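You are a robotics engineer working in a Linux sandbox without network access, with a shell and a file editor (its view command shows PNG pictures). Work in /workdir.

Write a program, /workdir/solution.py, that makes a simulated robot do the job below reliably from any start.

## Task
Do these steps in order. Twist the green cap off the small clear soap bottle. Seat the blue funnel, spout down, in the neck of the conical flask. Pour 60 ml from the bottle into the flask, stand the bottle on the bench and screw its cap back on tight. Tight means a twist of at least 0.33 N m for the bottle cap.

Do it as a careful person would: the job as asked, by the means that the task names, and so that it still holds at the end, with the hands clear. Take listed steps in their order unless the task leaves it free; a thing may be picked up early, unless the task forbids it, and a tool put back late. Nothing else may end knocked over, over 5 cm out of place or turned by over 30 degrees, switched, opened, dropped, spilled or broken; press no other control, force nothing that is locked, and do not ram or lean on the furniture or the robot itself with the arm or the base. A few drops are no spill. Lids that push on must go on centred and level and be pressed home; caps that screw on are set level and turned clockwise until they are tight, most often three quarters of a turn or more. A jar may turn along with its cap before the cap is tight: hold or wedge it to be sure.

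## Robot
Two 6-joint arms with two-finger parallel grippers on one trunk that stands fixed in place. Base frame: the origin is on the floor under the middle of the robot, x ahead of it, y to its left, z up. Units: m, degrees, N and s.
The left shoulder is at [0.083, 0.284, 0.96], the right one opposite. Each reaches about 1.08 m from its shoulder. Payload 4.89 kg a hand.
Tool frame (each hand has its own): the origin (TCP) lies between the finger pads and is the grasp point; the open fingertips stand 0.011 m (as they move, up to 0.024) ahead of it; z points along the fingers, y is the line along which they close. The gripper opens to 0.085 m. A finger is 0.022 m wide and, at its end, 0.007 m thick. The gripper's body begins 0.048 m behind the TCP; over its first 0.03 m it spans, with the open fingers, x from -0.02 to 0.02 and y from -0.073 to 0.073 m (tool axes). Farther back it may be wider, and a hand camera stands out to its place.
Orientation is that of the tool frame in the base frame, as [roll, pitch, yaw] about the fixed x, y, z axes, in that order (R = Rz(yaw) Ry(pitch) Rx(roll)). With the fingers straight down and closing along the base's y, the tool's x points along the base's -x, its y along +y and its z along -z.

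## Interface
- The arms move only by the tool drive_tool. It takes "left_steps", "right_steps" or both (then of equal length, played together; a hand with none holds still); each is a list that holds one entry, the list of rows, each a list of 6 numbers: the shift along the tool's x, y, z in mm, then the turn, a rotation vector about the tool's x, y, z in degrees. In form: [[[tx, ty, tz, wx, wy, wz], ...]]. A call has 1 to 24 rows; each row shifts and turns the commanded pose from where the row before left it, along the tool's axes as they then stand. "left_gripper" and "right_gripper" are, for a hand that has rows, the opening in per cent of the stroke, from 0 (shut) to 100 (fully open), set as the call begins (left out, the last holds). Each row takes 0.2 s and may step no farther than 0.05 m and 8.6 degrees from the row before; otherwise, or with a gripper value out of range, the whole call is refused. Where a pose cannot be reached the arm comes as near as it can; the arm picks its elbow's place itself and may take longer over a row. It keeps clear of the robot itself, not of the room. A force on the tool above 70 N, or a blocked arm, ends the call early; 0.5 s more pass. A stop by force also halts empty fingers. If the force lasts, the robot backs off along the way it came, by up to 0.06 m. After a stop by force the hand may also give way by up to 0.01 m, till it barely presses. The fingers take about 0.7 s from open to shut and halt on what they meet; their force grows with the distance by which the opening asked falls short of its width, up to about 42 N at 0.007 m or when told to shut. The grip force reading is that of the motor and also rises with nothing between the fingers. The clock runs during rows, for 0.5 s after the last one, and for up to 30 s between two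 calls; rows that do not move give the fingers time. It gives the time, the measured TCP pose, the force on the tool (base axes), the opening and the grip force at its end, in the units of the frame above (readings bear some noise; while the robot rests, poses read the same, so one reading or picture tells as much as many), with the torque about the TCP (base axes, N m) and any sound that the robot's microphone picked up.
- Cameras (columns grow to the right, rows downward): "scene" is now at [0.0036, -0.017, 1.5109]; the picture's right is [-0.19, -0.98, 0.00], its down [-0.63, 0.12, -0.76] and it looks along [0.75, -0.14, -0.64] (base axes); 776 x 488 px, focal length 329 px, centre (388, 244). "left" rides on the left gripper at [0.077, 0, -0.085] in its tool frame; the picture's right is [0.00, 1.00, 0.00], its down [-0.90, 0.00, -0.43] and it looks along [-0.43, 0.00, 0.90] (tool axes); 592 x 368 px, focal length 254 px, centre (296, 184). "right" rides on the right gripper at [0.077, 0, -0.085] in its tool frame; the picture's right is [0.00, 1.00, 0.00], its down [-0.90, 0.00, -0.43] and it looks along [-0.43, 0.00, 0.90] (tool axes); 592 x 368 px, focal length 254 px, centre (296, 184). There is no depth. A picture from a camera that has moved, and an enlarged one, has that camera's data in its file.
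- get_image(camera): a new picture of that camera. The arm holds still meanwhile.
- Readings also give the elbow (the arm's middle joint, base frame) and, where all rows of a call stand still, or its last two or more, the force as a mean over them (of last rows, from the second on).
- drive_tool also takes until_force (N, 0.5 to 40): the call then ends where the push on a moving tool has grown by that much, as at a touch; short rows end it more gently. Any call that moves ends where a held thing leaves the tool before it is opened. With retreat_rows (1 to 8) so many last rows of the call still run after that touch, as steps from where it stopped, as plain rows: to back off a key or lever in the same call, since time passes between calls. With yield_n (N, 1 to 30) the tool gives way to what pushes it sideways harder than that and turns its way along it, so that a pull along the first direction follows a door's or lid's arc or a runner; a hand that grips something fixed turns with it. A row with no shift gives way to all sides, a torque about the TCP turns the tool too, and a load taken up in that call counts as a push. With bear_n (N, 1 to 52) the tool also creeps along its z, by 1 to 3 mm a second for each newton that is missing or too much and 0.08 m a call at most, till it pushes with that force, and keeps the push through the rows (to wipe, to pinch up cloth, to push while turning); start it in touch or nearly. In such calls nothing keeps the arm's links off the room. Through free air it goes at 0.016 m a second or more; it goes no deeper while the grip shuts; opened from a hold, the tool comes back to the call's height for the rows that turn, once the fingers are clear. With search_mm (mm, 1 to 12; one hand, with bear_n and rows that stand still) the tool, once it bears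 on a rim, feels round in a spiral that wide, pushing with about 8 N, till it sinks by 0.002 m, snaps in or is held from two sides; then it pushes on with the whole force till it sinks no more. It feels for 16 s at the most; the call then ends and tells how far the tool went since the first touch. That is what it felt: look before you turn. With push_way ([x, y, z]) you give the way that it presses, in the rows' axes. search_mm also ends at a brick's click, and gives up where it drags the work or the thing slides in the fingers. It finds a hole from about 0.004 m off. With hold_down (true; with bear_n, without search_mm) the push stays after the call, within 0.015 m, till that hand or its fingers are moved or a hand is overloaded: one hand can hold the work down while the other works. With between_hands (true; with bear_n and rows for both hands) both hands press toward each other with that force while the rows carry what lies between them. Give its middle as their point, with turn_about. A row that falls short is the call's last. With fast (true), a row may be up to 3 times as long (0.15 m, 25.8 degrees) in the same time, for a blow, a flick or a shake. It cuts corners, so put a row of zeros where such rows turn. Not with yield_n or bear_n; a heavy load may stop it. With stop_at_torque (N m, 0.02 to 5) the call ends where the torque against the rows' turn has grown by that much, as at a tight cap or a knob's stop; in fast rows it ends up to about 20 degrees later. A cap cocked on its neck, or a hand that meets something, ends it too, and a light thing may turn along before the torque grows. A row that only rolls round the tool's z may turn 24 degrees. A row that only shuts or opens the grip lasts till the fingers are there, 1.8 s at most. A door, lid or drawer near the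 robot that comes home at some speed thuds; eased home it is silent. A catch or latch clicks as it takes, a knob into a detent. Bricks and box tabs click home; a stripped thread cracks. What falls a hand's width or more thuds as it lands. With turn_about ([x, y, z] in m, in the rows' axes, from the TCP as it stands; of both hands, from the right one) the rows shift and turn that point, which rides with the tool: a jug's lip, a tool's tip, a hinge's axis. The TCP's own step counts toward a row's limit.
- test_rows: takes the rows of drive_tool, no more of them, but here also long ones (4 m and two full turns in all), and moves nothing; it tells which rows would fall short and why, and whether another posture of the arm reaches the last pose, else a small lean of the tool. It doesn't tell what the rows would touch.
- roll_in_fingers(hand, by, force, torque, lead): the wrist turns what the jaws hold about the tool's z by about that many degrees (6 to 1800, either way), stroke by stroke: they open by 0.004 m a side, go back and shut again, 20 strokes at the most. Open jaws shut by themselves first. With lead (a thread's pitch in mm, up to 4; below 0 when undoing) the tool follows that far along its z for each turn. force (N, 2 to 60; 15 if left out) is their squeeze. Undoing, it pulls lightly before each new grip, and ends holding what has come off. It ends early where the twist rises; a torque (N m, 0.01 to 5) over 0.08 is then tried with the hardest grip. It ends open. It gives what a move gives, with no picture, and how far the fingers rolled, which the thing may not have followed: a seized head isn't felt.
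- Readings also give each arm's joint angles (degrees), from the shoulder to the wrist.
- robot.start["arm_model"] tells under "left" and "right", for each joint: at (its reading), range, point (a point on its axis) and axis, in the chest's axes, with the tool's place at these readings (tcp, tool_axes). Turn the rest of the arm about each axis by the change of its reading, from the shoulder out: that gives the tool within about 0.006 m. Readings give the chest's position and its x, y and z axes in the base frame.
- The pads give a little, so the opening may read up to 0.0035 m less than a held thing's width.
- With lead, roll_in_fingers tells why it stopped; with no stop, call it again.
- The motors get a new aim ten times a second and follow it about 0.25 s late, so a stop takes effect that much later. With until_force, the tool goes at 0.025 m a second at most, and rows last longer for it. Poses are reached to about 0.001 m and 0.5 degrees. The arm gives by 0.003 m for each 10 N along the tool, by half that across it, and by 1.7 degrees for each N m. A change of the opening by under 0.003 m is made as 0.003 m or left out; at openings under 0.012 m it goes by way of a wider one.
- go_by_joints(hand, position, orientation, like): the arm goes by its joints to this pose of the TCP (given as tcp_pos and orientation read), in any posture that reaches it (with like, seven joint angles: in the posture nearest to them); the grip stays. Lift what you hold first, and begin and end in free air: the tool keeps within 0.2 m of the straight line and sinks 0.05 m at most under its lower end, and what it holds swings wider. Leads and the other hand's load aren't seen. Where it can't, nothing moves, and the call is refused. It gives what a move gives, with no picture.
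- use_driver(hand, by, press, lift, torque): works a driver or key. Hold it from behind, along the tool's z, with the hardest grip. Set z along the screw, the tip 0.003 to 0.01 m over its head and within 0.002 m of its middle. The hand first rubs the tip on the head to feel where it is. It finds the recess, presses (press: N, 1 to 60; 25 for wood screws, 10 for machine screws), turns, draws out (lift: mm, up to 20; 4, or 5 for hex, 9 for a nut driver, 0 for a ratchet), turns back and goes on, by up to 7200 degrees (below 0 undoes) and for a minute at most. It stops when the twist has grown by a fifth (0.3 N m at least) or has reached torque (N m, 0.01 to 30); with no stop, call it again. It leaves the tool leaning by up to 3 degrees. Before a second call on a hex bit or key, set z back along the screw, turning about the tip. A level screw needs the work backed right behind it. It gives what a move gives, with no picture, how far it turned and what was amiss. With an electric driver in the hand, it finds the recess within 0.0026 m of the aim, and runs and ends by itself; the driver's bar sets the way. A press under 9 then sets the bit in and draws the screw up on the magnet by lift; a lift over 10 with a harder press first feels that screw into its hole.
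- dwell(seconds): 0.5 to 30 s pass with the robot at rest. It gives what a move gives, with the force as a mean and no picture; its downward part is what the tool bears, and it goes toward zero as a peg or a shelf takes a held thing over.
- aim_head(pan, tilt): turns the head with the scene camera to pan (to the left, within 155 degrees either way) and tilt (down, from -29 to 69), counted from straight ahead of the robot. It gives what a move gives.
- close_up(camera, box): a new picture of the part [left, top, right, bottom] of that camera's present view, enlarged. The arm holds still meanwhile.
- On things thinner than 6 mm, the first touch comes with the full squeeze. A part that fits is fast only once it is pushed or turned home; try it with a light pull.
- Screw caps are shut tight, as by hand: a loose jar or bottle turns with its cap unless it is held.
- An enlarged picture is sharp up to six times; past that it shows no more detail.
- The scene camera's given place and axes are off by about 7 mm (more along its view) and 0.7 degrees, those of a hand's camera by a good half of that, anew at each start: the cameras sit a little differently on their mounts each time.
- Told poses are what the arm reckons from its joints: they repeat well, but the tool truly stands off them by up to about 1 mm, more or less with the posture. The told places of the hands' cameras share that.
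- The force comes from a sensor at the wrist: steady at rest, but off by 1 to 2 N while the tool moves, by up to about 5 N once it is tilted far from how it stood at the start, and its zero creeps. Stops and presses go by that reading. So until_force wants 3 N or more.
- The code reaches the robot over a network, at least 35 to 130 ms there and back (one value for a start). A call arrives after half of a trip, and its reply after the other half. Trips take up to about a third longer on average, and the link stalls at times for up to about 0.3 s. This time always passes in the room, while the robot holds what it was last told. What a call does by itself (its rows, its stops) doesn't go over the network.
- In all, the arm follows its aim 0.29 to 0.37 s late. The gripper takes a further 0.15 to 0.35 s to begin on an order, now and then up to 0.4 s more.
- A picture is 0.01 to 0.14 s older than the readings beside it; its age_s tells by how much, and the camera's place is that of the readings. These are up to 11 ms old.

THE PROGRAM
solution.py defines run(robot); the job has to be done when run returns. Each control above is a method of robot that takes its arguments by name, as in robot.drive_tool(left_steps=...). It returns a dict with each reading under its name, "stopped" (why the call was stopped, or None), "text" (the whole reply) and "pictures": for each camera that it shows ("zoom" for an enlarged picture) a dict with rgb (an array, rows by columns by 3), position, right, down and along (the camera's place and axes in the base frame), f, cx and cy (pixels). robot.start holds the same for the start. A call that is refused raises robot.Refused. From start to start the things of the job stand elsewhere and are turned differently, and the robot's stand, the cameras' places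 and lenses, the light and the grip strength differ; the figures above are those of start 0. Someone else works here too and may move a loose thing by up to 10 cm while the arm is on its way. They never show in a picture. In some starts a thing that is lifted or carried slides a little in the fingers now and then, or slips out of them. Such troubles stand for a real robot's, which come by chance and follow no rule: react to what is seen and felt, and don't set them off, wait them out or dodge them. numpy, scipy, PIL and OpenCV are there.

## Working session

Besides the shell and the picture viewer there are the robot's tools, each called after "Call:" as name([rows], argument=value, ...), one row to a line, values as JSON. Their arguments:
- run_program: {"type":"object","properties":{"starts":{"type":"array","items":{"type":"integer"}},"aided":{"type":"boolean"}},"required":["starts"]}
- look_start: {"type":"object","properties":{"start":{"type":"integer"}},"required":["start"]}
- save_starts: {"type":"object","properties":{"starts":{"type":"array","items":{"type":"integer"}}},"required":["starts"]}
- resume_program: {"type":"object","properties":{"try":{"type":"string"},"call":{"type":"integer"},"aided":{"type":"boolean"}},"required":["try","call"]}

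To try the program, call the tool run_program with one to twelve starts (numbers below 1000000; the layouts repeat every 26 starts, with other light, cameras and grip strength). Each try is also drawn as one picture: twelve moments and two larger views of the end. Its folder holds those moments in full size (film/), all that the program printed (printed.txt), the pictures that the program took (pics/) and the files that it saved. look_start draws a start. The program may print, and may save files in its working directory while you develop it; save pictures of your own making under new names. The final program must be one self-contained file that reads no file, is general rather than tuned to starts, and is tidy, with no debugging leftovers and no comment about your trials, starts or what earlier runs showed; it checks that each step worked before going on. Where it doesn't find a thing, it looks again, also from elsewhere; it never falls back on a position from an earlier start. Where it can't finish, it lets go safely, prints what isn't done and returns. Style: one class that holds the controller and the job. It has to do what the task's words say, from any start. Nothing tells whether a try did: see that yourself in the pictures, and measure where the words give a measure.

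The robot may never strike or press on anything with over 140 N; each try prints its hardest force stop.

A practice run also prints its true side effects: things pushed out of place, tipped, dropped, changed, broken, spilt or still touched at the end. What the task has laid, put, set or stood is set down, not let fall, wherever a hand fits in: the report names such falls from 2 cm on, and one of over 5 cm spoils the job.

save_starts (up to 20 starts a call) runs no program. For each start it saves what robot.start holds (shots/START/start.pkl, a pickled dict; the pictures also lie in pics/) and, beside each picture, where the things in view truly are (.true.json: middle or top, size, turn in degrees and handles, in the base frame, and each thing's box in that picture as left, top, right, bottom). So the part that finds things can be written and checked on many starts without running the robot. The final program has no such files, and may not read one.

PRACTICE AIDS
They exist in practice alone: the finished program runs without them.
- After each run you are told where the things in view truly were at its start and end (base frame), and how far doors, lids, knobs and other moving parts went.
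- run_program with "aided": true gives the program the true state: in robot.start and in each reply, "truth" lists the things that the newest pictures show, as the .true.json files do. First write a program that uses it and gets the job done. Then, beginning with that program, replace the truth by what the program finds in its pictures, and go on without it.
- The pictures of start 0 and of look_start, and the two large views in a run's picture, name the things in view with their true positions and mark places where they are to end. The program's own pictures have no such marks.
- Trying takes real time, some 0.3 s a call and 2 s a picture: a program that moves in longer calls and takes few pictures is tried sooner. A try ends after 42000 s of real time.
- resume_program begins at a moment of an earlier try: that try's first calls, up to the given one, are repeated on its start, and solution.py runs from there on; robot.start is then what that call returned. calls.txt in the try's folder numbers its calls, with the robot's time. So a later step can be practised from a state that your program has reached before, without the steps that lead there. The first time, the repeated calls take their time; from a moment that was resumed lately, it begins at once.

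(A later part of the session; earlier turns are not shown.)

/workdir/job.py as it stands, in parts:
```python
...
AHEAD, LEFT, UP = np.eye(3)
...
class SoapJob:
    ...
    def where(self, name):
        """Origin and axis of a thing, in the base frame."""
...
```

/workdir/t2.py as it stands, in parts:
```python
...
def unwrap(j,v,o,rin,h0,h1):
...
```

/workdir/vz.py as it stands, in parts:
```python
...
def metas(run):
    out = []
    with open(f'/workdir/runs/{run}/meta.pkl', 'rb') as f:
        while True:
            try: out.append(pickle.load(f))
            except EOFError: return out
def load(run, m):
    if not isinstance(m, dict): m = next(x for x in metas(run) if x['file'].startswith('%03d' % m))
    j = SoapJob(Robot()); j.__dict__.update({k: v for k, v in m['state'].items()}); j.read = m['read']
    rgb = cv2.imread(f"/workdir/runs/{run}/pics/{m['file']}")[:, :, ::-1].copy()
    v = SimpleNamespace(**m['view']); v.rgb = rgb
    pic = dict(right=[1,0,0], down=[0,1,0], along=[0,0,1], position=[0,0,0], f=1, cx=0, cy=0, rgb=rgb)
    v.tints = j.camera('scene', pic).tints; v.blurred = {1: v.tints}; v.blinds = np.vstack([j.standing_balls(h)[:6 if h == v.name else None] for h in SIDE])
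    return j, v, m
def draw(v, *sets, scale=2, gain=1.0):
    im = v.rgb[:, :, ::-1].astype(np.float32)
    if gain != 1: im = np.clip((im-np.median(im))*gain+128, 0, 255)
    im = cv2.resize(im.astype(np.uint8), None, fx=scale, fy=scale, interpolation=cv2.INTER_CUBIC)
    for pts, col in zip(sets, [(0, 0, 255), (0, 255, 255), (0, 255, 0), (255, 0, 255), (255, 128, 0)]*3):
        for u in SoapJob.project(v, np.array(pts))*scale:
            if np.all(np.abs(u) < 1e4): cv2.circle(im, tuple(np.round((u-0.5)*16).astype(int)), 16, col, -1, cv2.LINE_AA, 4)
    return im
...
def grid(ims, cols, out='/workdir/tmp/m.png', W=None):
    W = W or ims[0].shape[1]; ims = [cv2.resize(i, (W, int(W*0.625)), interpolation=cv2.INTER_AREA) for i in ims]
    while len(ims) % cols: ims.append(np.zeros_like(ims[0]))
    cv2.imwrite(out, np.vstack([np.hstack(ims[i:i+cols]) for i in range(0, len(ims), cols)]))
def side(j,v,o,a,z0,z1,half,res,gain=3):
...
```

```bash
cd /workdir && sed -n 860,1340p job.py
```

```text
                    self.locate(name)
                    break
                at = self.pose(hand)[0]
                if norm(self.locate(name) - planned) > 0.012 or norm(self.pose(hand)[0] - at) > 0.01:
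                    break
            else:
                return self.trim(hand, p + self.where(name)[0] - planned, R)
        raise RuntimeError(f'the {hand} hand did not get to the {name}')

    def holding(self, hand, origin, axis, toward):
        """The tool pose that puts the load at a place, with the fingers pointing as near `toward` as can be."""
        load = self.held[hand]
        R = self.frame(axis, toward) @ self.frame(load.axis, UP if abs(load.axis[2]) < 0.95 else AHEAD).T
        return origin - R @ load.origin, R

    def touch_down(self, hand, p, R, spare=0.006):
        """Lowers the load slowly to a pose, and a little beyond, until it is borne."""
        if not self.go(hand, p + 0.004 * UP, R, step=0.003, until_force=4):
            if not self.go(hand, p - spare * UP, R, step=0.001, until_force=4):
                raise RuntimeError(f'the {self.held[hand].name} found nothing to rest on')
        return self.pose(hand)[0][2] - p[2]

    def free_spots(self, name, distances, near):
        """Spots on the bare front of the bench, first those that are near and keep these distances from other things."""
        spots = np.mgrid[0.06:0.36:0.02, -0.4:0.4:0.02, 0:1].reshape(3, -1).T + [self.edge, 0, BENCH]
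        spots = np.vstack([np.r_[near[:2], BENCH], spots])
        crowding = np.maximum(self.edge + 0.055 - spots[:, 0], 0)
        for other in self.things:
            if other != name:
                crowding += np.maximum(distances[other] - norm((spots - self.where(other)[0])[:, :2], axis=1), 0)
        if self.machine is not None:
            crowding += np.maximum(0.12 - norm(np.maximum(self.machine - spots[:, :2], 0), axis=1), 0)
        order = np.argsort(norm((spots - near)[:, :2], axis=1) + 8 * crowding)
        return spots[order[(crowding[order] < 0.06) & (spots[order, 0] > self.edge + 0.05)]]

    @contextmanager
    def supposing(self):
        """Lets a plan be tried on a changed world, which is put back afterwards."""
        kept = dict(self.things), dict(self.held), self.seated
        try:
            yield
        finally:
            self.things, self.held, self.seated = kept

    def stand(self, hand, spot):
        """Stands the held thing on the bench and keeps hold of it."""
        name, here = self.held[hand].name, self.pose(hand)[1]
        facing = 0 if abs(here[2, 2]) < 0.95 else 180
        options = []
        for swing in range(-72, 73, 6):
            p, R = self.holding(hand, spot, UP, self.level(self.bearing(hand, spot) + swing + facing))
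            options.append((0.0001 * abs(swing), [(p + 0.025 * UP, R), (p, R)]))
        poses = self.choose(hand, self.flip(hand), options, ('arm',), 0.085)[1]
        if poses is None:
            raise RuntimeError(f'no room to stand the {name}')
        self.travel(hand, *poses[0])
        self.examine(hand)
        self.touch_down(hand, *self.holding(hand, spot, UP, poses[0][1][:, 0 if facing else 2]), 0.015)

    def release(self, hand):
        """Lets go of a thing that stands on the bench and leaves it."""
        name = self.held[hand].name
        self.let_go(hand, 100)
        self.things[name] = self.standing(name, self.where(name)[0])
        self.park(hand)

    def fetch(self, name, spot):
        """Brings a thing that is awkward to get at to a better spot, held by its top."""
        origin = self.where(name)[0]
        hand = max(SIDE, key=lambda h: min(self.slanting_grasp(h, name, at)[0] for at in (origin, spot)))
        self.reach_for(hand, name, 1, lambda at: self.slanting_grasp(hand, name, at), 70)
        self.take(hand, name, 0.026, 0.04)
        self.stand(hand, spot)
        self.release(hand)

    # ------------------------------------------------------------------ the bottle and its cap

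    def holder_of(self, name):
        return next((hand for hand, load in self.held.items() if load and load.name == name), None)

    def work_spot(self, holder):
        """Where the bottle can stand so that both hands get at it and it is out of the way, as (merit, spot)."""
        origin = self.where('bottle')[0]
        spots = self.free_spots('bottle', {'flask': 0.19, 'funnel': 0.17, 'cap': 0.13}, origin)
        spots = spots[norm((spots - self.base(OTHER[holder]))[:, :2], axis=1) < 0.86]
        best = (-1, None)
        with self.supposing():
            self.held[holder] = None
            for spot in spots[:80]:
                self.things['bottle'] = (spot, UP)
                merit = self.bottle_grasp(holder, spot)[0]
                if merit > best[0]:
                    merit = min(merit, self.cap_grasp(OTHER[holder], spot + CAP_SEAT * UP)[0])
                if merit > best[0] and not self.seated:
                    merit = min(merit, self.slanting_grasp(self.funnel_hands()[0], 'funnel', self.where('funnel')[0])[0] + 0.008)
                if merit > best[0]:
                    best = (merit, spot)
                if best[0] > ROOMY - 0.008:
                    break
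        return best

    def holder_merit(self, hand):
        """How well a hand suits the holding of the bottle, in view of all that is still to be done."""
        origin = self.where('bottle')[0]
        merit, spot = self.work_spot(hand)
        if spot is None:
            return -2
        if self.capped:
            with self.supposing():
                self.seated = True
                self.held[hand] = SimpleNamespace(name='bottle', origin=0.006 * UP - POUR_GRIP * AHEAD, axis=AHEAD)
                merit += self.pour_way(hand)[0]
        elif not self.holder_of('cap') and self.cap_grasp(OTHER[hand], self.where('cap')[0])[1] is None:
            merit -= 0.03
        return merit + max(self.bottle_grasp(hand, origin)[0], -0.01) - 0.05 * norm(spot - origin)

    def hold_bottle(self, hand, height):
        if self.bottle_grasp(hand, self.where('bottle')[0], height)[0] < 0.006:
            self.fetch('bottle', self.work_spot(hand)[1])
        self.reach_for(hand, 'bottle', -1, lambda at: self.bottle_grasp(hand, at, height), 100)
        self.take(hand, 'bottle', 0.055, 0.064)

    def steady_bottle(self):
        """Gets the bottle held upright on the bench where the other hand reaches its cap. Gives the holding hand."""
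        holder = self.holder_of('bottle')
        if holder is None:
            self.locate('bottle')
            holder = max(SIDE, key=self.holder_merit)
            self.hold_bottle(holder, STEADY_GRIP)
        spot = self.work_spot(holder)[1]
        if spot is None:
            raise RuntimeError('no free place for the bottle')
        if norm(self.where('bottle')[0] - spot) > 0.005:
            self.stand(holder, spot)
        return holder

    def uncap(self):
        if self.capped:
            holder = self.steady_bottle()
            capper = OTHER[holder]
            self.reach_for(capper, 'cap', 1, lambda at: self.cap_grasp(capper, at), 70)
            for _ in range(3):
                reply = self.call('roll_in_fingers', hand=capper, by=-900, force=40, lead=-THREAD)
                if 'come off' in str(reply['stopped']):
                    break
            p, R = self.pose(capper)
            self.capped = False
            self.things['cap'] = (p - CAP_GRIP * UP, UP)
            self.take(capper, 'cap', 0.032, 0.04)
            self.creep(capper, p + 0.035 * UP, force=8)
        capper = self.holder_of('cap')
        if capper:
            self.stand(capper, self.cap_spot(capper))
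            self.release(capper)
        if self.holder_of('bottle'):
            self.release(self.holder_of('bottle'))

    def cap_spot(self, hand):
        """A free spot for the cap that this hand reaches from above."""
        near = self.where('bottle')[0] - 0.1 * SIDE[hand] * LEFT
        for spot in self.free_spots('cap', {'bottle': 0.16, 'flask': 0.17, 'funnel': 0.15}, near):
            if norm((spot - self.base(hand))[:2]) < 0.83 and self.cap_grasp(hand, spot)[0] > ROOMY - 0.01:
                return spot
        raise RuntimeError('no free place for the cap')

    # ------------------------------------------------------------------ the funnel

    def funnel_hands(self):
        """Which hand picks the funnel up, and which takes it over and seats it."""
        flask, funnel = self.where('flask')[0], self.where('funnel')[0]
        far = {hand: max(norm((funnel - self.base(hand))[:2]), norm((flask - self.base(OTHER[hand]))[:2]) - 0.05) for hand in SIDE}
        picker = 'right' if far['right'] < max(far['left'], 1.03) else 'left'
        return picker, OTHER[picker]

    def pinch(self, hand, around):
        """Poses that lead the fingers along the funnel's wall onto its rim, `around` degrees from its nearest side."""
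        origin, axis = self.where('funnel')
        outward = self.turn(axis, around) @ self.frame(axis, -AHEAD)[:, 0]
        R = self.frame(np.cos(np.radians(PINCH)) * axis - np.sin(np.radians(PINCH)) * outward,
                       np.cross(axis, outward) * -SIDE[hand])
        return self.run_in(origin + 0.0555 * outward + 0.005 * R[:, 2], R, 0.075)

    def find_tab(self, view):
        """The way from the funnel's axis to the tab on its rim, or None if it does not show."""
        origin, axis = self.where('funnel')
        best, most = None, 0.5
        for around in range(0, 360, 4):
            outward = self.turn(axis, around) @ self.frame(axis, -AHEAD)[:, 0]
            along = np.cross(axis, outward)
            spots = [origin + r * outward + t * along for r in (0.063, 0.068, 0.073) for t in (-0.004, 0.004, -0.018, 0.018)]
            pixels = self.project(view, np.array(spots))
            blue = map_coordinates(view.tints[BLUE], pixels.T[::-1] - 0.5, order=1, cval=np.nan).reshape(3, 2, 2)
            contrast = np.min(blue[:, 0].min(1) - blue[:, 1].max(1))
            if contrast > most:
                best, most = outward, contrast
        self.note('tab', best, most)
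        return best

    def hand_over(self, picker, seater):
        """Turns the funnel's mouth to the other hand, which pinches its rim."""
        axis = -SIDE[picker] * LEFT
        self.travel(picker, *self.holding(picker, np.array([0.74, 0, BENCH + 0.28]), axis, self.aim(0, 30)[:, 2]))
        self.examine(picker)
        p, R = self.pinch(seater, 0)[0]
        self.travel(seater, p - 0.05 * R[:, 2], R, 100)
        if not self.examine(picker):
            raise RuntimeError('the funnel was not made out in the hand')
        tab = self.find_tab(self.picture(seater))
        origin, axis = self.where('funnel')
        options = [(0.0002 * abs(around), self.pinch(seater, around)) for around in range(-60, 61, 10)]
        options = [(cost, poses) for cost, poses in options
                   if tab is None or self.angle(self.frame(axis, poses[-1][0] - origin)[:, 0], tab) > 35]
        poses = self.choose(seater, 1, options, ('funnel',), 0.04)[1]
        if poses is None:
            raise RuntimeError('no room to take the funnel over')
        self.go(seater, *poses[0], opening=40)
        self.creep(seater, *poses[-1], force=4)
        self.take(seater, 'funnel', 0, 0.012)
        self.let_go(picker, 60)
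        p, R = self.pose(picker)
        self.go(picker, p + 0.04 * axis - 0.05 * R[:, 2])

    def seat_pose(self, hand, azimuth, lift=0.0, lean=0):
        """The tool pose that has the funnel `lift` short of its seat, its axis leaning through the flask's mouth."""
        axis = self.turn(self.level(azimuth - 90), lean * min(lift / 0.08, 1)) @ -UP
        mouth = self.where('flask')[0] + 0.135 * UP
        return self.holding(hand, mouth - (FUNNEL_SEAT - 0.135 + lift) * axis, axis, self.level(azimuth))

    def seat_way(self, hand):
        """The best way to bring the funnel into the flask, as (merit, azimuth, lean)."""
        bearing = self.bearing(hand, self.where('flask')[0])
        best = (-1, None, None)
        for lean in (0, 14):
            for swing in sorted(range(-80, 81, 10), key=abs):
                poses = [self.seat_pose(hand, bearing + swing, lift, lean) for lift in (0.085, 0.04, 0)]
                poses.append(self.run_in(*poses[-1], 0.05)[0])
                merit = self.choose(hand, 1, [(0.0001 * abs(swing) + 0.0002 * lean, poses)], ('flask', 'arm'), 0.03)[0]
                if merit > best[0]:
                    best = (merit, bearing + swing, lean)
        return best

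    def seat_funnel(self):
        picker, seater = self.funnel_hands()
        if not any(self.held.values()):
            for hand in SIDE:
                self.park(hand, 1)
            self.locate('funnel')
            picker, seater = self.funnel_hands()
            self.reach_for(picker, 'funnel', 1, lambda at: self.slanting_grasp(picker, 'funnel', at), 70)
            self.take(picker, 'funnel', 0.008, 0.022)
            self.hand_over(picker, seater)
        self.examine(seater)
        self.park(picker)
        for _ in range(4):
            flask = self.locate('flask')
            _, azimuth, lean = self.seat_way(seater)
            if azimuth is None:
                raise RuntimeError('no room at the flask')
            self.travel(seater, *self.seat_pose(seater, azimuth, 0.085, lean))
            if norm(self.locate('flask') - flask) < 0.012:
                break
        self.examine(seater)
        self.go(seater, *self.seat_pose(seater, azimuth, 0.078, lean))
        if self.follow(seater, [self.seat_pose(seater, azimuth, lift, lean) for lift in np.linspace(0.074, 0.01, 17)], until_force=3):
            raise RuntimeError('the spout met the flask')
        p, R = self.seat_pose(seater, azimuth)
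        early = self.touch_down(seater, p, R, 0.012)
        self.note('seat early', early)
        self.let_go(seater, 30)
        self.seated = True
        self.creep(seater, self.pose(seater)[0] - 0.05 * R[:, 2])
        self.park(seater)
        self.refine('funnel', self.views_of('funnel', self.mount, 0.01), *self.where('funnel'), 0.003, 4)
        self.tab = self.find_tab(self.close_up('scene', self.where('funnel')[0], 0.09))

    # ------------------------------------------------------------------ pouring

    def pour_pose(self, hand, azimuth, sense, tilt):
        """The tool pose that tips the bottle sideways by `tilt`. Its lip is then past the funnel's middle,
        so that what runs back along the neck still drips into the funnel."""
        way = self.level(azimuth + 90 * sense)
        tip = self.turn(np.cross(UP, way), tilt)
        steep = np.radians(np.clip(tilt, 45, 92))
        lip = self.where('funnel')[0] + (0.027 * np.sin(steep) + 0.09 * np.cos(steep)) * UP - 0.01 * self.level(azimuth)
        lip = lip + np.interp(tilt, (0, 40, 82), (-0.13, -0.06, 0.003)) * way
        return self.holding(hand, lip - tip @ (0.138 * UP + 0.0145 * way), tip @ UP, self.level(azimuth))

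    def pour_way(self, hand):
        """The best way to pour with this hand, as (merit, azimuth, sense)."""
        bearing = self.bearing(hand, self.where('funnel')[0])
        best = (-1, None, None)
        for swing in sorted(range(-60, 61, 10), key=abs):
            for sense in (SIDE[hand], -SIDE[hand]):
                poses = [self.pour_pose(hand, bearing + swing, sense, tilt) for tilt in (0, 20, 40, 55, 68, 80, 92, 104)]
                merit = self.choose(hand, -1, [(0.00005 * abs(swing), poses)], ('arm',), 0.06)[0]
                if merit > best[0]:
                    best = (merit, bearing + swing, sense)
        return best

    def gauge_pose(self, hand, busy):
        """A pose from which this hand's camera has a close, low view of the flask and is clear of the `busy` balls."""
        flask = self.where('flask')[0]
        options = []
        for distance, rise in ((0.26, 20), (0.34, 20), (0.45, 24), (0.6, 28)):
            for swing in range(-70, 71, 10):
                azimuth = self.bearing(hand, flask) + swing
                R = self.aim(azimuth, rise + 25)
                p = flask + 0.01 * UP - distance * self.aim(azimuth, rise)[:, 2] - R @ EYE
                swept = self.swept_balls(hand, [(p, R)], 1)
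                behind = flask + 0.11 * self.level(azimuth)
                sight = flask + np.linspace(-0.2, 0.1, 20)[:, None] * self.level(azimuth)
                if swept and self.apart(swept[0], busy) > 0.02 and self.gap('cap', sight).min() > 0.04 and (
                        self.machine is None or np.any(behind[:2] < self.machine - 0.02)):
                    options.append((0.00005 * abs(swing) + 0.04 * (distance - 0.26), [(p, R)]))
        poses = self.choose(hand, 1, options)[1]
        return poses[0] if poses else self.lookout(hand, 1)

    def gauge(self, camera):
        """How many ml the flask holds once the liquid has come to rest."""
        origin = self.where('flask')[0]
        readings = [np.nan]
        for _ in range(8):
            self.call('dwell', seconds=1.5)
            view = self.close_up(camera, origin + 0.015 * UP, 0.045)
            readings.append(self.read_level(view, origin) if view else np.nan)
            if abs(readings[-1] - readings[-2]) < 0.8:
                return readings[-1]
        raise RuntimeError('the level in the flask was not made out')

    def read_level(self, view, origin):
        """The ml in the flask, from the height of the liquid's far edge over the near edge of the floor."""
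        near, across, _ = self.frame(UP, view.eye - origin).T
        radii, heights = FLASK_INSIDE.T
        wide = int(4 * norm(view.eye - origin) / view.f / 0.0001)

        def darkening(side, radius, height):
            """How much darker the picture is just below each arc than just above it."""
            around = np.radians(np.linspace(-45, 45, 31))[:, None]
            arcs = origin + radius[:, None, None] * (side * np.cos(around) * near + np.sin(around) * across)
            pixels = self.project(view, arcs + height[:, None, None] * UP) - 0.5
            dark = np.median(map_coordinates(view.tints[WATERY], pixels.T[::-1], order=1, mode='nearest'), axis=0)
            return np.convolve(np.pad(dark, wide, 'edge'), np.r_[[-1] * wide, 0, [1] * wide] / wide, 'valid')

        floors = np.arange(0, 0.006, 0.0001)
        step = -darkening(1, np.full(len(floors), radii[0]), floors)
        self.note('floor', floors[step.argmax()], step.max().round(2))
        if step.max() < 1:
            return np.nan
        origin = origin + (floors[step.argmax()] - heights[0]) * UP
        levels = np.arange(heights[0], 0.045, 0.0001)
        radius = np.interp(levels, heights, radii)
        step = darkening(-1, radius, levels)
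        self.note('level', levels[step.argmax()], step.max().round(2))
        if step.max() < 1.1:
            return 0
        top = np.nonzero(step >= max(1.1, 0.6 * step.max()))[0][-1]
        first = max(top - 10, 0)
        level = levels[first + step[first:top + 1].argmax()] - MENISCUS
        return 1e6 * np.pi * 0.0001 * (radius[levels < level] ** 2).sum()

    @staticmethod
    def dose(top, rows):
        """The bottle's tilt, row by row, while it gives one dose."""
        return [*np.linspace(top - 15, top, 9)[1:], *[top] * rows, top - 5, top - 11, top - 17]

    def outflow(self, content, top, rows):
        """The ml that a dose gives. The lip is a weir: the flow grows with the square of the excess."""
        left = np.array(content, float)
        tilts = self.dose(top, rows)
        for tilt in np.interp(np.arange(0, len(tilts) - 1, 0.25), np.arange(len(tilts)), tilts):
            left = left - 0.05 * 0.0103 * np.maximum(left - np.interp(tilt, *CAPACITY.T), 0) ** 2
        return content - left

    def get_ready_to_pour(self):
        """Brings the bottle upright beside the funnel and a camera to the flask. Gives the hand and its way to pour."""
        pourer = self.holder_of('bottle')
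        if pourer is None:
            self.locate('bottle')
            self.locate('flask')
            pourer = max(SIDE, key=self.pourer_merit)
            self.park(OTHER[pourer], 1)
            self.hold_bottle(pourer, POUR_GRIP)
        watcher = OTHER[pourer]
        for _ in range(4):
            flask = self.locate('flask')
            _, azimuth, sense = self.pour_way(pourer)
            if azimuth is None:
                raise RuntimeError('no room to pour')
            poses = [self.pour_pose(pourer, azimuth, sense, tilt) for tilt in (0, 25, 50, 75, 100)]
            self.travel(pourer, *poses[0])
            self.examine(pourer)
            self.travel(watcher, *self.gauge_pose(watcher, self.swept_balls(pourer, poses, -1)[1]))
            if norm(self.locate('flask') - flask) < 0.012:
                return pourer, azimuth, sense
            self.park(watcher)
        raise RuntimeError('the flask does not stay put')

    def pourer_merit(self, hand):
        with self.supposing():
            self.held[hand] = SimpleNamespace(name='bottle', origin=0.006 * UP - POUR_GRIP * AHEAD, axis=AHEAD)
            merit = self.pour_way(hand)[0]
        return merit + max(self.bottle_grasp(hand, self.where('bottle')[0], POUR_GRIP)[0], -0.02)

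    def pour(self):
        """Pours in doses; after each, the level in the flask tells what is missing and how full the bottle is."""
        pourer, azimuth, sense = self.get_ready_to_pour()
        tilt = 0

        def tip(tilts):
            self.follow(pourer, [self.pour_pose(pourer, azimuth, sense, t) for t in tilts])
            return tilts[-1]

        for _ in range(12):
            missing = WANTED - self.poured
            if missing < 1:
                break
            share = min(32, missing) if self.poured == 0 else max(0.8 * missing, min(missing, 5))
            rows = 8 if share > 12 else 3
            tops = np.arange(66, 104, 0.1)
            top = next((top for top in tops if self.outflow(self.content, top, rows) >= share), tops[-1])
            tip(np.linspace(tilt, top - 15, int(abs(top - 15 - tilt) / 5.5) + 2)[1:])
            tilt = tip(self.dose(top, rows))
            now = self.gauge(OTHER[pourer])
            self.examine(pourer)
            self.note('DOSE', round(top, 1), rows, 'content', round(self.content, 1), 'meant', round(share, 1), 'now', now)
            given = max(now - self.poured, 0.2) if now else 6
            contents = np.arange(30.0, 260)
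            self.content = np.interp(given, self.outflow(contents, top, rows), contents) - given
            self.poured = max(now, self.poured)
        tip(np.linspace(tilt, 0, 15)[1:])
        self.park(OTHER[pourer])

    # ------------------------------------------------------------------ closing the bottle

    def stand_bottle(self):
        holder = self.holder_of('bottle')
        if holder:
            self.stand(holder, self.work_spot(holder)[1])
            self.release(holder)

    def set_cap(self, capper, holder):
        """Picks the cap up and lets it down over the neck, where it is left loose."""
        self.reach_for(capper, 'cap', 1, lambda at: self.cap_grasp(capper, at), 70)
        self.take(capper, 'cap', 0.032, 0.04)
        origin = self.where('bottle')[0]
        facing = self.cap_grasp(capper, origin + CAP_SEAT * UP)[1][-1][1][:, 0]
        self.travel(capper, *self.holding(capper, origin + 0.16 * UP, UP, facing))
        self.examine(capper, [capper])
        self.go(capper, *self.holding(capper, origin + 0.143 * UP, UP, facing), step=0.006, until_force=4)
        self.trim(capper, *self.holding(capper, origin + 0.143 * UP, UP, facing))
        self.picture(holder)
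        p, R = self.holding(capper, origin + CAP_SEAT * UP, UP, facing)
        early = self.touch_down(capper, p, R)
        self.note('cap early', early)
        self.picture(holder)
        if early > 0.009:
            self.follow(capper, [self.pose(capper)] * 4, bear_n=8, search_mm=6)
            self.note('cap early', self.pose(capper)[0][2] - p[2])
            self.picture(holder)
        self.let_go(capper, 60)
        self.capped = True

    def recap(self):
        self.stand_bottle()
        holder = self.steady_bottle()
        capper = OTHER[holder]
        self.set_cap(capper, holder)
        self.refine('cap', self.views_of('cap', SIDE, 0.006), *self.where('cap'), 0.002, 2)
        self.picture(holder)
        reply = self.call('roll_in_fingers', hand=capper, by=900, force=40, torque=0.5, lead=THREAD)
        self.picture(holder)
        self.fingers(capper, 100)
        self.park(capper)
        self.picture(holder)
        self.release(holder)


def run(robot):
    SoapJob(robot).run()
```

```bash
cd /workdir && cat dev.py lg.py vz.py ed.py solution.py t2.py
```

```text
import sys, time, pickle, os, glob, traceback
sys.path.insert(0, '/workdir')
import numpy as np
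np.set_printoptions(suppress=True, precision=4, linewidth=200)
import job
from job import *
class Dev(job.SoapJob):
    def __init__(s, robot, state=None):
        super().__init__(robot)
        s.n = 0; s.log = open('log.txt', 'w', buffering=1); s.truth = {}; s.meta = []
        if state:
            d = pickle.load(open(state, 'rb')); s.__dict__.update(d)
    def note(s, *w):
        print(s.n, '   #', *w, file=s.log)
    def call(s, control, **a):
        r = super().call(control, **a); s.n += 1
        if r.get('truth'):
            for t in r['truth']: s.truth[t['name']] = t
        hs = [h for h in SIDE if h+'_steps' in a or a.get('hand') == h]
        o = {k: (len(v[0]) if k.endswith('steps') else v) for k, v in a.items() if k not in ('like', 'position', 'orientation')}
        line = f"{s.n} {control} {o}"
        for h in hs: line += f" t={r['clock']} p={r[h+'_tcp_pos']} F={r[h+'_force']} T={r[h+'_wrist_torque']} w={r[h+'_width']}/{r[h+'_finger_force']} q={r[h+'_joint angles'][3:]}"
        if 'pictures' in r and r['pictures']:
            fs = sorted(glob.glob('pics/*.png')); line += ' -> '+(os.path.basename(fs[-1]) if fs else '')
            if r.get('truth'): line += ' TRUTH '+'; '.join(f"{t['name'].split()[-1]} {t.get('centre')} y{t.get('yaw')} t{t.get('tilt')}" for t in r['truth'] if t['name'] in ('soap bottle', 'funnel', 'conical flask', 'bottle cap'))
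        else:
            ex = [l for l in r['text'].split('\n') if not l.startswith(('clock', 'left_', 'right_', 'chest', 'head pan', 'left joints', 'right joints'))]
            if ex: line += ' >> '+str(ex)
        print(line, file=s.log)
        return r
    def picture(s, name, box=None):
        v = super().picture(name, box)
        fs = sorted(glob.glob('pics/*.png'))
        m = dict(n=s.n, file=os.path.basename(fs[-1]) if fs else '', view={k: x for k, x in vars(v).items() if k not in ('rgb', 'tints', 'blurred')}, truth=dict(s.truth), state=s.state(), read={k: x for k, x in s.read.items() if k not in ('pictures', 'text', 'arm_model')}, caller=[f.name for f in traceback.extract_stack()[-5:-1]])
        with open('meta.pkl', 'ab') as f: pickle.dump(m, f)
        return v
    def state(s):
        return pickle.loads(pickle.dumps({k: v for k, v in vars(s).items() if k not in ('robot', 'read', 'log', 'meta', 'head', 'lens', 'model')}))
    def save(s, tag):
        d = s.state(); d['model'] = s.model
        if hasattr(s, 'lens'): d['lens'] = s.lens
        pickle.dump(d, open(f'state_{tag}.pkl', 'wb')); s.note('STATE', tag, 'at call', s.n)
    def true_xy(s, name):
        t = s.truth[{'cap': 'soap bottle' if s.capped else 'bottle cap', 'bottle': 'soap bottle', 'flask': 'conical flask', 'funnel': 'funnel'}[name]]
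        o = np.array(t['centre'][:2])
        if name == 'funnel': o -= 0.01*s.level(t['yaw'])[:2]
        return o
    def examine(s, hand, *a):
        r = super().examine(hand, *a); name = s.held[hand].name
        t = s.truth.get({'cap': 'bottle cap', 'bottle': 'soap bottle', 'funnel': 'funnel'}[name])
        if t: s.note('   err', ((s.middle(name)-t['centre'])*1000).round(1), 'tilt', round(s.angle(s.where(name)[1], UP), 1), 'true', t.get('tilt'))
        return r
import sys,re
# usage: lg.py run first last
run=sys.argv[1]; a=int(sys.argv[2]) if len(sys.argv)>2 else 0; b=int(sys.argv[3]) if len(sys.argv)>3 else 9999
last=''
for l in open(f'/workdir/runs/{run}/log.txt'):
    m=re.match(r'(\d+) ',l)
    if m: n=int(m[1])
    if not a<=n<=b: continue
    l=l.rstrip()
    if ' TRUTH ' in l:
        l,t=l.split(' TRUTH ')
        parts=t.split('; '); new=[p for p in parts if p not in last]; last=last+t if len(last)<600 else t
        if new: l+=' T: '+'; '.join(new)
    l=l.replace("'",'').replace('drive_tool ','').replace('_steps','').replace('_gripper','_g').replace(', ',',').replace('close_up {camera: ','cu ').replace('until_force','uf').replace('_zoom.png','')
    l=re.sub(r',box: \[.*?\]\}','',l)
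    print(l[:330])
import sys, pickle, glob, os, warnings; warnings.simplefilter('ignore')
sys.path.insert(0, '/workdir')
from job import *
np.set_printoptions(suppress=True, precision=4, linewidth=200)
class Robot:
    class Refused(Exception): pass
    start = pickle.load(open('/workdir/shots/0/start.pkl', 'rb'))
def metas(run):
    out = []
    with open(f'/workdir/runs/{run}/meta.pkl', 'rb') as f:
        while True:
            try: out.append(pickle.load(f))
            except EOFError: return out
def load(run, m):
    if not isinstance(m, dict): m = next(x for x in metas(run) if x['file'].startswith('%03d' % m))
    j = SoapJob(Robot()); j.__dict__.update({k: v for k, v in m['state'].items()}); j.read = m['read']
    rgb = cv2.imread(f"/workdir/runs/{run}/pics/{m['file']}")[:, :, ::-1].copy()
    v = SimpleNamespace(**m['view']); v.rgb = rgb
    pic = dict(right=[1,0,0], down=[0,1,0], along=[0,0,1], position=[0,0,0], f=1, cx=0, cy=0, rgb=rgb)
    v.tints = j.camera('scene', pic).tints; v.blurred = {1: v.tints}; v.blinds = np.vstack([j.standing_balls(h)[:6 if h == v.name else None] for h in SIDE])
    return j, v, m
def draw(v, *sets, scale=2, gain=1.0):
    im = v.rgb[:, :, ::-1].astype(np.float32)
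    if gain != 1: im = np.clip((im-np.median(im))*gain+128, 0, 255)
    im = cv2.resize(im.astype(np.uint8), None, fx=scale, fy=scale, interpolation=cv2.INTER_CUBIC)
    for pts, col in zip(sets, [(0, 0, 255), (0, 255, 255), (0, 255, 0), (255, 0, 255), (255, 128, 0)]*3):
        for u in SoapJob.project(v, np.array(pts))*scale:
            if np.all(np.abs(u) < 1e4): cv2.circle(im, tuple(np.round((u-0.5)*16).astype(int)), 16, col, -1, cv2.LINE_AA, 4)
    return im
def circle(j, o, a, h, r, n=48):
    x, y, z = j.frame(a, LEFT+0.3*AHEAD).T; t = np.linspace(0, 2*np.pi, n, endpoint=False)[:, None]
    return o+h*z+r*(np.cos(t)*x+np.sin(t)*y)
def grid(ims, cols, out='/workdir/tmp/m.png', W=None):
    W = W or ims[0].shape[1]; ims = [cv2.resize(i, (W, int(W*0.625)), interpolation=cv2.INTER_AREA) for i in ims]
    while len(ims) % cols: ims.append(np.zeros_like(ims[0]))
    cv2.imwrite(out, np.vstack([np.hstack(ims[i:i+cols]) for i in range(0, len(ims), cols)]))
def side(j,v,o,a,z0,z1,half,res,gain=3):
    x,y,z=j.frame(a,v.eye-o).T
    A=np.arange(-half,half,res); Z=np.arange(z1,z0,-res)
    P=o+A[None,:,None]*y+Z[:,None,None]*z
    uv=(j.project(v,P)-0.5).astype(np.float32)
    im=cv2.remap(v.rgb[:,:,::-1].copy(),uv[...,0],uv[...,1],cv2.INTER_CUBIC).astype(np.float32)
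    im=np.clip((im-np.median(im))*gain+128,0,255).astype(np.uint8)
    for k in range(int(-half*200),int(half*200)+1):
        c=int(round((k/200+half)/res)); cv2.line(im,(c,0),(c,8),(0,0,255)); cv2.putText(im,str(k*5),(c-8,20),0,0.35,(0,0,255))
    for k in range(0,30):
        r=int(round((z1-k/200)/res)); cv2.line(im,(0,r),(8,r),(0,0,255)); cv2.putText(im,str(k*5),(10,r+3),0,0.35,(0,0,255))
    return im
import re
class Ed:
    def __init__(s, f='/workdir/job.py'): s.f = f; s.s = open(f).read()
    def __enter__(s): return s
    def __exit__(s, t, *a):
        if t is None: open(s.f, 'w').write(s.s)
    def rep(s, a, b, all=False):
        assert s.s.count(a) == 1 or (all and a in s.s), (s.s.count(a), a)
        s.s = s.s.replace(a, b)
    def span(s, name):
        m = re.search(r'(    @staticmethod\n)?    def '+name+r'\(.*?(?=\n    def |\n    @static|\n    # ---|\n\ndef run)', s.s, re.S)
        assert m, name
        return m.start(), m.end()
    def fn(s, name, new):
        a, b = s.span(name)
        s.s = s.s[:a]+new.strip('\n')+'\n'+s.s[b:] if new.strip() else s.s[:a]+s.s[b+1:]
    def after(s, name, new):
        a, b = s.span(name)
        s.s = s.s[:b]+'\n'+new.strip('\n')+'\n'+s.s[b:]
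import sys; sys.path.insert(0, '/workdir')
from dev import *
def run(robot):
    d = Dev(robot, '/workdir/runs/011_start13/state_seat_funnel.pkl')
    S = np.array([0.72, 0.06, 0.8])
    def look(tag):
        d.locate('bottle'); o = d.where('bottle')[0]
        for az, r, h in ((45, 0.05, 0.045),):
            R = d.aim(az, 30)
            d.travel('right', o-0.2*d.level(az)+0.055*UP-R@EYE, R)
            d.note('SIDE', tag); d.close_up('right', o+h*UP, r)
        d.park('right')
    try:
        for h in SIDE: d.park(h)
        look('start')
        for target in (0, 14, 30, 60, 90):
            job.WANTED = target
            d.locate('bottle'); d.locate('flask'); d.hold_bottle('left', POUR_GRIP)
            if target: d.pour()
            else:
                _, az, se = d.get_ready_to_pour()
                for _ in range(2): d.follow('left', [d.pour_pose('left', az, se, t) for t in [*np.linspace(0, 72, 12), *np.linspace(72, 0, 12)]])
                d.park('right')
            d.stand('left', S); d.release('left'); look(target)
    except Exception as e:
        print('FAILED', repr(e)); d.note(traceback.format_exc()); d.save('failed')
from vz import *
ims=[]
def unwrap(j,v,o,rin,h0,h1):
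    x,y,z=j.frame(UP,v.eye-o).T; col=[]
    for side in (1,-1):
        A=np.radians(np.linspace(-70,70,280)); H=np.arange(h1,h0,-0.00005)
        P=o+rin(H)[:,None,None]*(side*np.cos(A)[None,:,None]*x+np.sin(A)[None,:,None]*y)+H[:,None,None]*z
        uv=(j.project(v,P)-0.5).astype(np.float32)
        im=cv2.remap(v.rgb[:,:,::-1].copy(),uv[...,0],uv[...,1],cv2.INTER_CUBIC).astype(np.float32)
        im=np.clip((im-np.median(im))*4+128,0,255).astype(np.uint8)[:400]
        for k in range(int(h0*1000),int(h1*1000)):
            r=int((h1*1000-k)*20); cv2.line(im,(0,r),(6,r),(0,0,255)); cv2.line(im,(136,r),(144,r),(0,0,255))
            if k%2==0: cv2.putText(im,str(k),(8,r+3),0,0.4,(0,0,255))
        col.append(im)
    return np.vstack(col)
if __name__=='__main__':
  for n,o,h in ((130,(0.6984,0.0324),0.058),(132,(0.6984,0.0324),0.058),(179,(0.7865,0.0391),0.034),(181,(0.7865,0.0391),0.034)):
    j,v,m=load('014_start13',n)
    ims.append(unwrap(j,v,np.array([*o,0.8]),lambda H:0.0283+0*H,h,h+0.02))
  j,v,m=load('014_start13',163)
  ims.append(unwrap(j,v,j.where('flask')[0],lambda H:np.interp(H,*FLASK_INSIDE.T[::-1]),0.0,0.02))
  cv2.imwrite('tmp/m.png',np.hstack(ims))
```

```bash
cd /workdir && python lg.py 017_start13 95 215 | cut -c1-250 | grep -vE "^[0-9]+ +# (refine|confirm)" | tail -120
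```

```text
145 cu left -> 174
146 {left: 2} t=258.9 p=[0.7187,0.061,0.8425] F=[0.9,0.9,-1.0] T=[-0.02,-0.12,-0.24] w=0.0851/0.0 q=[103.8,46.4,-74.8,-1.8]
147 {left: 2,left_g: 0} t=261.2 p=[0.718,0.0613,0.8426] F=[1.1,0.9,-0.1] T=[0.06,0.07,-0.23] w=0.0583/43.4 q=[104.0,46.4,-75.2,-1.8]
148 cu left -> 177
149 {left: 22} t=266.7 p=[1.0247,0.1503,0.9872] F=[0.7,0.8,-2.5] T=[0.03,-0.05,-0.19] w=0.0583/43.5 q=[34.0,-1.2,-69.4,-3.0]
150 cu left -> 180 T: bottle [1.03,0.148,1.013] y-168.0 t0
151 cu right -> 181
152 cu scene -> 182
152    # examine bottle [ 0.0003 -0.0015 -0.0024] 1.3 0.17
152    #    err [-0.5  0.2  1.2] tilt 1.6 true 0
153 {right: 17} t=271.6 p=[0.8643,-0.0418,0.8934] F=[-2.9,-1.1,0.4] T=[0.06,-0.24,0.05] w=0.0847/0.0 q=[78.2,172.5,82.4,-7.9]
154 cu right -> 184 T: cap [0.865,-0.239,0.809] y-39.0 t0
155 {left: 12} t=274.9 p=[1.0222,0.1237,1.0338] F=[0.4,1.8,-2.5] T=[0.06,-0.07,-0.32] w=0.0583/43.6 q=[34.5,1.5,-78.2,-62.2]
156 {left: 19} t=279.5 p=[1.0216,0.1257,1.0317] F=[0.6,0.6,-2.6] T=[0.06,-0.09,-0.15] w=0.0583/44.1 q=[34.3,0.7,-78.4,-60.6]
157 dwell {seconds: 1.5}
158 cu right -> 189 T: bottle [1.018,0.102,1.045] y176.0 t60
158    # floor 0.0027 3.19
158    # level 0.0038999999999999985 0.33
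159 dwell {seconds: 1.5}
160 cu right -> 191
160    # floor 0.0027 3.2
160    # level 0.0037999999999999987 0.39
161 cu left -> 192
161    # examine bottle [-0.0002  0.001  -0.0028] 6.4 0.47
161    #    err [ 3.4 -1.5  0.2] tilt 60.6 true 60
161    # DOSE 77.8 8 content 200 meant 14 now 0
162 {left: 1} t=285.3 p=[1.0197,0.1231,1.0342] F=[0.7,1.4,-2.7] T=[0.05,-0.08,-0.25] w=0.0583/43.8 q=[38.1,7.1,-70.9,-64.3]
163 {left: 19} t=289.8 p=[1.0205,0.1254,1.0327] F=[0.7,0.4,-2.6] T=[0.06,-0.07,-0.13] w=0.0583/43.7 q=[37.9,6.8,-70.7,-62.9]
164 dwell {seconds: 1.5}
165 cu right -> 196 T: bottle [1.013,0.102,1.045] y168.0 t63
165    # floor 0.0026000000000000003 3.06
165    # level 0.003999999999999998 0.72
166 dwell {seconds: 1.5}
167 cu right -> 198
167    # floor 0.0026000000000000003 3.07
167    # level 0.003999999999999998 0.77
168 cu left -> 199
169 cu scene -> 200
169    # examine bottle [-0.0009  0.0007  0.0006] 1.3 0.5
169    #    err [ 2.9 -1.3 -0.5] tilt 63.3 true 63
169    # DOSE 80.1 8 content 180.1 meant 14 now 0
170 {left: 1} t=295.8 p=[1.0187,0.1195,1.0364] F=[1.1,1.1,-3.0] T=[0.04,-0.12,-0.25] w=0.0583/43.6 q=[37.5,5.7,-72.7,-67.1]
171 {left: 19} t=300.4 p=[1.0198,0.1222,1.0353] F=[0.9,0.6,-2.7] T=[0.05,-0.12,-0.17] w=0.0583/43.7 q=[37.8,6.4,-72.5,-65.1]
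172 dwell {seconds: 1.5}
173 cu right -> 205 T: bottle [1.013,0.098,1.047] y168.0 t65
173    # floor 0.0026000000000000003 3.28
173    # level 0.006699999999999994 0.25
174 dwell {seconds: 1.5}
175 cu right -> 207
175    # floor 0.0027 3.22
175    # level 0.0038999999999999985 0.23
176 cu left -> 208
177 cu scene -> 209
177    # examine bottle [-0.0002  0.0001 -0.0001] 0.1 0.56
177    #    err [ 2.8 -0.7 -1.3] tilt 65.4 true 65
177    # DOSE 82.4 8 content 159.9 meant 14 now 0
178 {left: 1} t=306.3 p=[1.0165,0.1178,1.0373] F=[1.1,1.0,-2.5] T=[0.08,-0.07,-0.24] w=0.0583/43.6 q=[37.7,5.3,-72.9,-69.2]
179 {left: 19} t=310.9 p=[1.0185,0.1197,1.0364] F=[0.8,0.9,-2.1] T=[0.07,-0.05,-0.2] w=0.0583/43.5 q=[37.7,6.1,-72.9,-67.8]
180 dwell {seconds: 1.5}
181 cu right -> 213 T: bottle [1.012,0.095,1.046] y167.0 t68
181    # floor 0.0022 5.56
181    # level 0.011699999999999985 2.1
182 dwell {seconds: 1.5}
183 cu right -> 215
183    # floor 0.0022 5.58
183    # level 0.011599999999999985 2.04
184 cu left -> 216
185 cu scene -> 217
185    # examine bottle [ 0.0001 -0.0005 -0.0006] 0.7 0.51
185    #    err [ 2.8 -0.6 -0.5] tilt 68.2 true 68
185    # DOSE 84.7 8 content 139.5 meant 14 now 35.504449508074195
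186 {left: 14} t=319.4 p=[1.0314,0.1499,0.987] F=[0.7,0.8,-2.2] T=[0.05,-0.07,-0.19] w=0.0583/43.5 q=[39.1,10.0,-68.8,0.3]
187 {right: 17} t=323.6 p=[0.5496,-0.3595,1.2001] F=[-2.7,-0.5,-0.5] T=[0.04,-0.28,-0.05] w=0.0847/0.1 q=[119.1,125.8,50.9,-47.1]
188 {left: 17} t=327.8 p=[0.7133,0.065,0.8667] F=[0.6,0.7,-2.6] T=[0.03,-0.1,-0.18] w=0.0583/42.9 q=[107.5,55.6,-74.1,0.6]
189 cu left -> 222 T: bottle [0.714,0.065,0.888] y-172.0 t10
190 cu right -> 223
191 cu scene -> 224
191    # examine bottle [-0.0049  0.0001  0.0007] 7.2 0.44
191    #    err [-2.2  0.8 -0.2] tilt 7.3 true 10
192 {left: 6,uf: 4} t=330.5 p=[0.7197,0.0608,0.8524] F=[0.6,1.1,-2.7] T=[-0.01,-0.1,-0.22] w=0.0583/42.8 q=[103.3,44.1,-74.6,-1.7]
193 {left: 20,uf: 4} t=332.4 p=[0.7197,0.0605,0.8486] F=[0.2,1.0,0.2] T=[0.06,0.01,-0.18] w=0.0583/42.5 q=[103.3,44.5,-74.6,-1.8] >> ["stopped in row 7 (left hand): the force on the tool changed by as much as was asked; the commanded pose now lies on
194 {left: 2,left_g: 100} t=334.2 p=[0.7197,0.0605,0.8486] F=[0.0,0.9,-0.3] T=[0.02,-0.05,-0.15] w=0.0851/0.1 q=[103.3,44.5,-74.6,-1.8]
195 {left: 15} t=338.1 p=[0.5491,0.3583,1.2011] F=[0.6,0.8,-0.4] T=[0.02,-0.05,-0.18] w=0.0851/0.1 q=[107.9,-22.4,-39.0,-19.7]
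196 cu left -> 230 T: bottle [0.724,0.058,0.869] y-173.0 t0
197 {right: 16} t=342.2 p=[0.6616,-0.0026,0.8793] F=[-3.5,-1.0,-0.1] T=[0.03,-0.24,-0.13] w=0.0847/0.0 q=[112.1,211.6,65.0,-15.7]
197    # SIDE 14
198 cu right -> 232
199 {right: 16} t=346.3 p=[0.5498,-0.3596,1.2002] F=[-3.6,-1.1,-0.1] T=[0.07,-0.34,-0.03] w=0.0847/0.1 q=[118.9,125.5,50.8,-47.2]
200 cu left -> 234
201 cu left -> 235
202 {left: 11,left_g: 100} t=349.6 p=[0.6588,0.0961,0.9997] F=[0.5,1.2,-0.4] T=[0.01,-0.05,-0.22] w=0.0851/0.1 q=[110.9,30.2,-73.0,-2.2]
203 cu left -> 237 T: cap [0.865,-0.239,0.809] y-39.0 t0
204 {left: 5} t=351.5 p=[0.6573,0.0933,0.851] F=[0.3,0.9,-0.6] T=[0.01,-0.08,-0.17] w=0.0851/0.0 q=[116.2,52.0,-72.5,-2.2]
205 cu left -> 239
206 {left: 14,uf: 4} t=355.2 p=[0.7156,0.062,0.8428] F=[0.3,1.2,-0.8] T=[-0.01,-0.11,-0.22] w=0.0851/0.1 q=[104.4,46.6,-74.9,-1.9]
207 cu left -> 241
208 {left: 2,left_g: 0} t=357.7 p=[0.7156,0.062,0.843] F=[0.1,1.2,-0.2] T=[0.02,-0.15,-0.22] w=0.0583/43.5 q=[104.4,46.5,-74.9,-2.0]
209 cu left -> 244
210 {left: 23} t=359.5 p=[0.716,0.0624,0.9682] F=[0.7,0.6,-0.8] T=[0.0,-0.1,-0.17] w=0.0079/1.1 q=[101.0,30.6,-75.0,-2.0] >> [stopped in row 5 (left hand): the held thing left the tool; the commanded pose is now the measured one]
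210    # Traceback (most recent call last):
  File "solution.py",line 19,in run
    if target: d.pour()
               ~~~~~~^^
  File "/workdir/job.py",line 1265,in pour
    pourer,azimuth,sense = self.get_ready_to_pour()
                             ~~~~~~~~~~~~~~~~~~~~~~^^
  File "/workdir/job.py",line 1249,in get_ready_to_pour
    self.travel(pourer,*poses[0])
    ~~~~~~~~~~~^^^^^^^^^^^^^^^^^^^
  File "/workdir/job.py",line 366,in travel
    self.follow(hand,best,opening)
    ~~~~~~~~~~~^^^^^^^^^^^^^^^^^^^^^
  File "/workdir/job.py",line 315,in follow
    self.check_loads()
    ~~~~~~~~~~~~~~~~^^
  File "/workdir/job.py",line 330,in check_loads
    raise RuntimeError(fthe {load.name} slipped out of the {hand} hand)
RuntimeError: the bottle slipped out of the left hand

210    # STATE failed at call 210
```

```bash
cd /workdir && ls runs/017_start13/pics | grep -E "^(189|196|205|213|232)" ; python - <<'E'
from vz import *
ims=[]
ms=metas('017_start13')
for n in (189,196,205,213):
    j,v,m=load('017_start13',n)
    ims.append(draw(v,scale=1,gain=2.5))
grid(ims,2)
print([ (m['n'],m['file']) for m in ms if m['n'] in (101,102,135,136,197,198)])
E
```

```text
189_zoom.json
189_zoom.png
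196_zoom.json
196_zoom.png
205_zoom.json
205_zoom.png
213_zoom.json
213_zoom.png
232_zoom.json
232_zoom.png
[(102, '125_zoom.png'), (136, '164_zoom.png'), (198, '232_zoom.png')]
```

View /workdir/tmp/m.png

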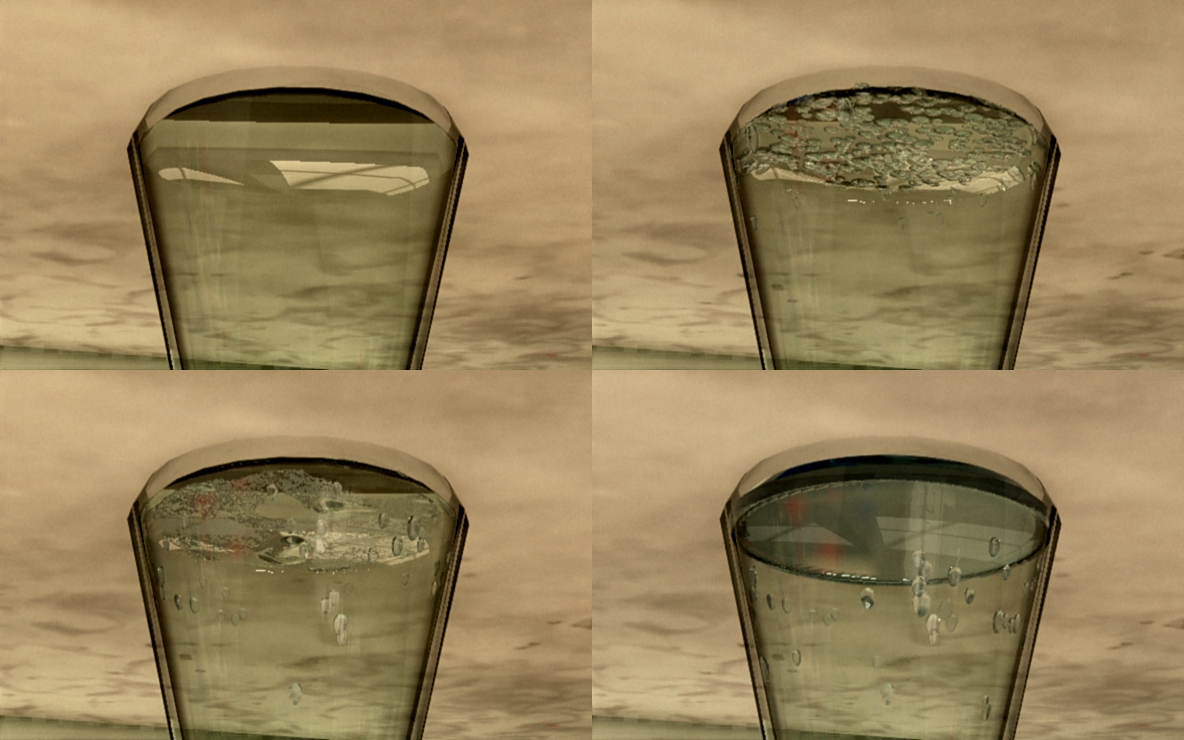

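```bash
cd /workdir && cat > t.py <<'E'
from vz import *
from t2 import unwrap
ims=[];ims2=[]
for n,h in ((125,0.056),(164,0.056),(232,0.046)):
    j,v,m=load('017_start13',n)
    t=m['truth']['soap bottle']['centre']; o=j.where('bottle')[0]
    print(t,o,v.eye)
    ims.append(unwrap(j,v,o,lambda H:0.0283+0*H,h,h+0.02))
    ims2.append(side(j,v,o,UP,-0.005,0.085,0.04,0.0001125)[:800])
cv2.imwrite('tmp/m.png',np.hstack(ims))
cv2.imwrite('tmp/m2.png',cv2.resize(np.hstack(ims2),None,fx=0.75,fy=0.75,interpolation=cv2.INTER_AREA))
E
python t.py
```

```text
[0.698, 0.032, 0.869] [0.698  0.0315 0.8   ] [ 0.5554 -0.1077  0.8528]
[0.723, 0.058, 0.869] [0.7238 0.0596 0.8   ] [ 0.5811 -0.0804  0.8526]
[0.724, 0.058, 0.869] [0.7241 0.0596 0.8   ] [ 0.5821 -0.0804  0.8527]
```

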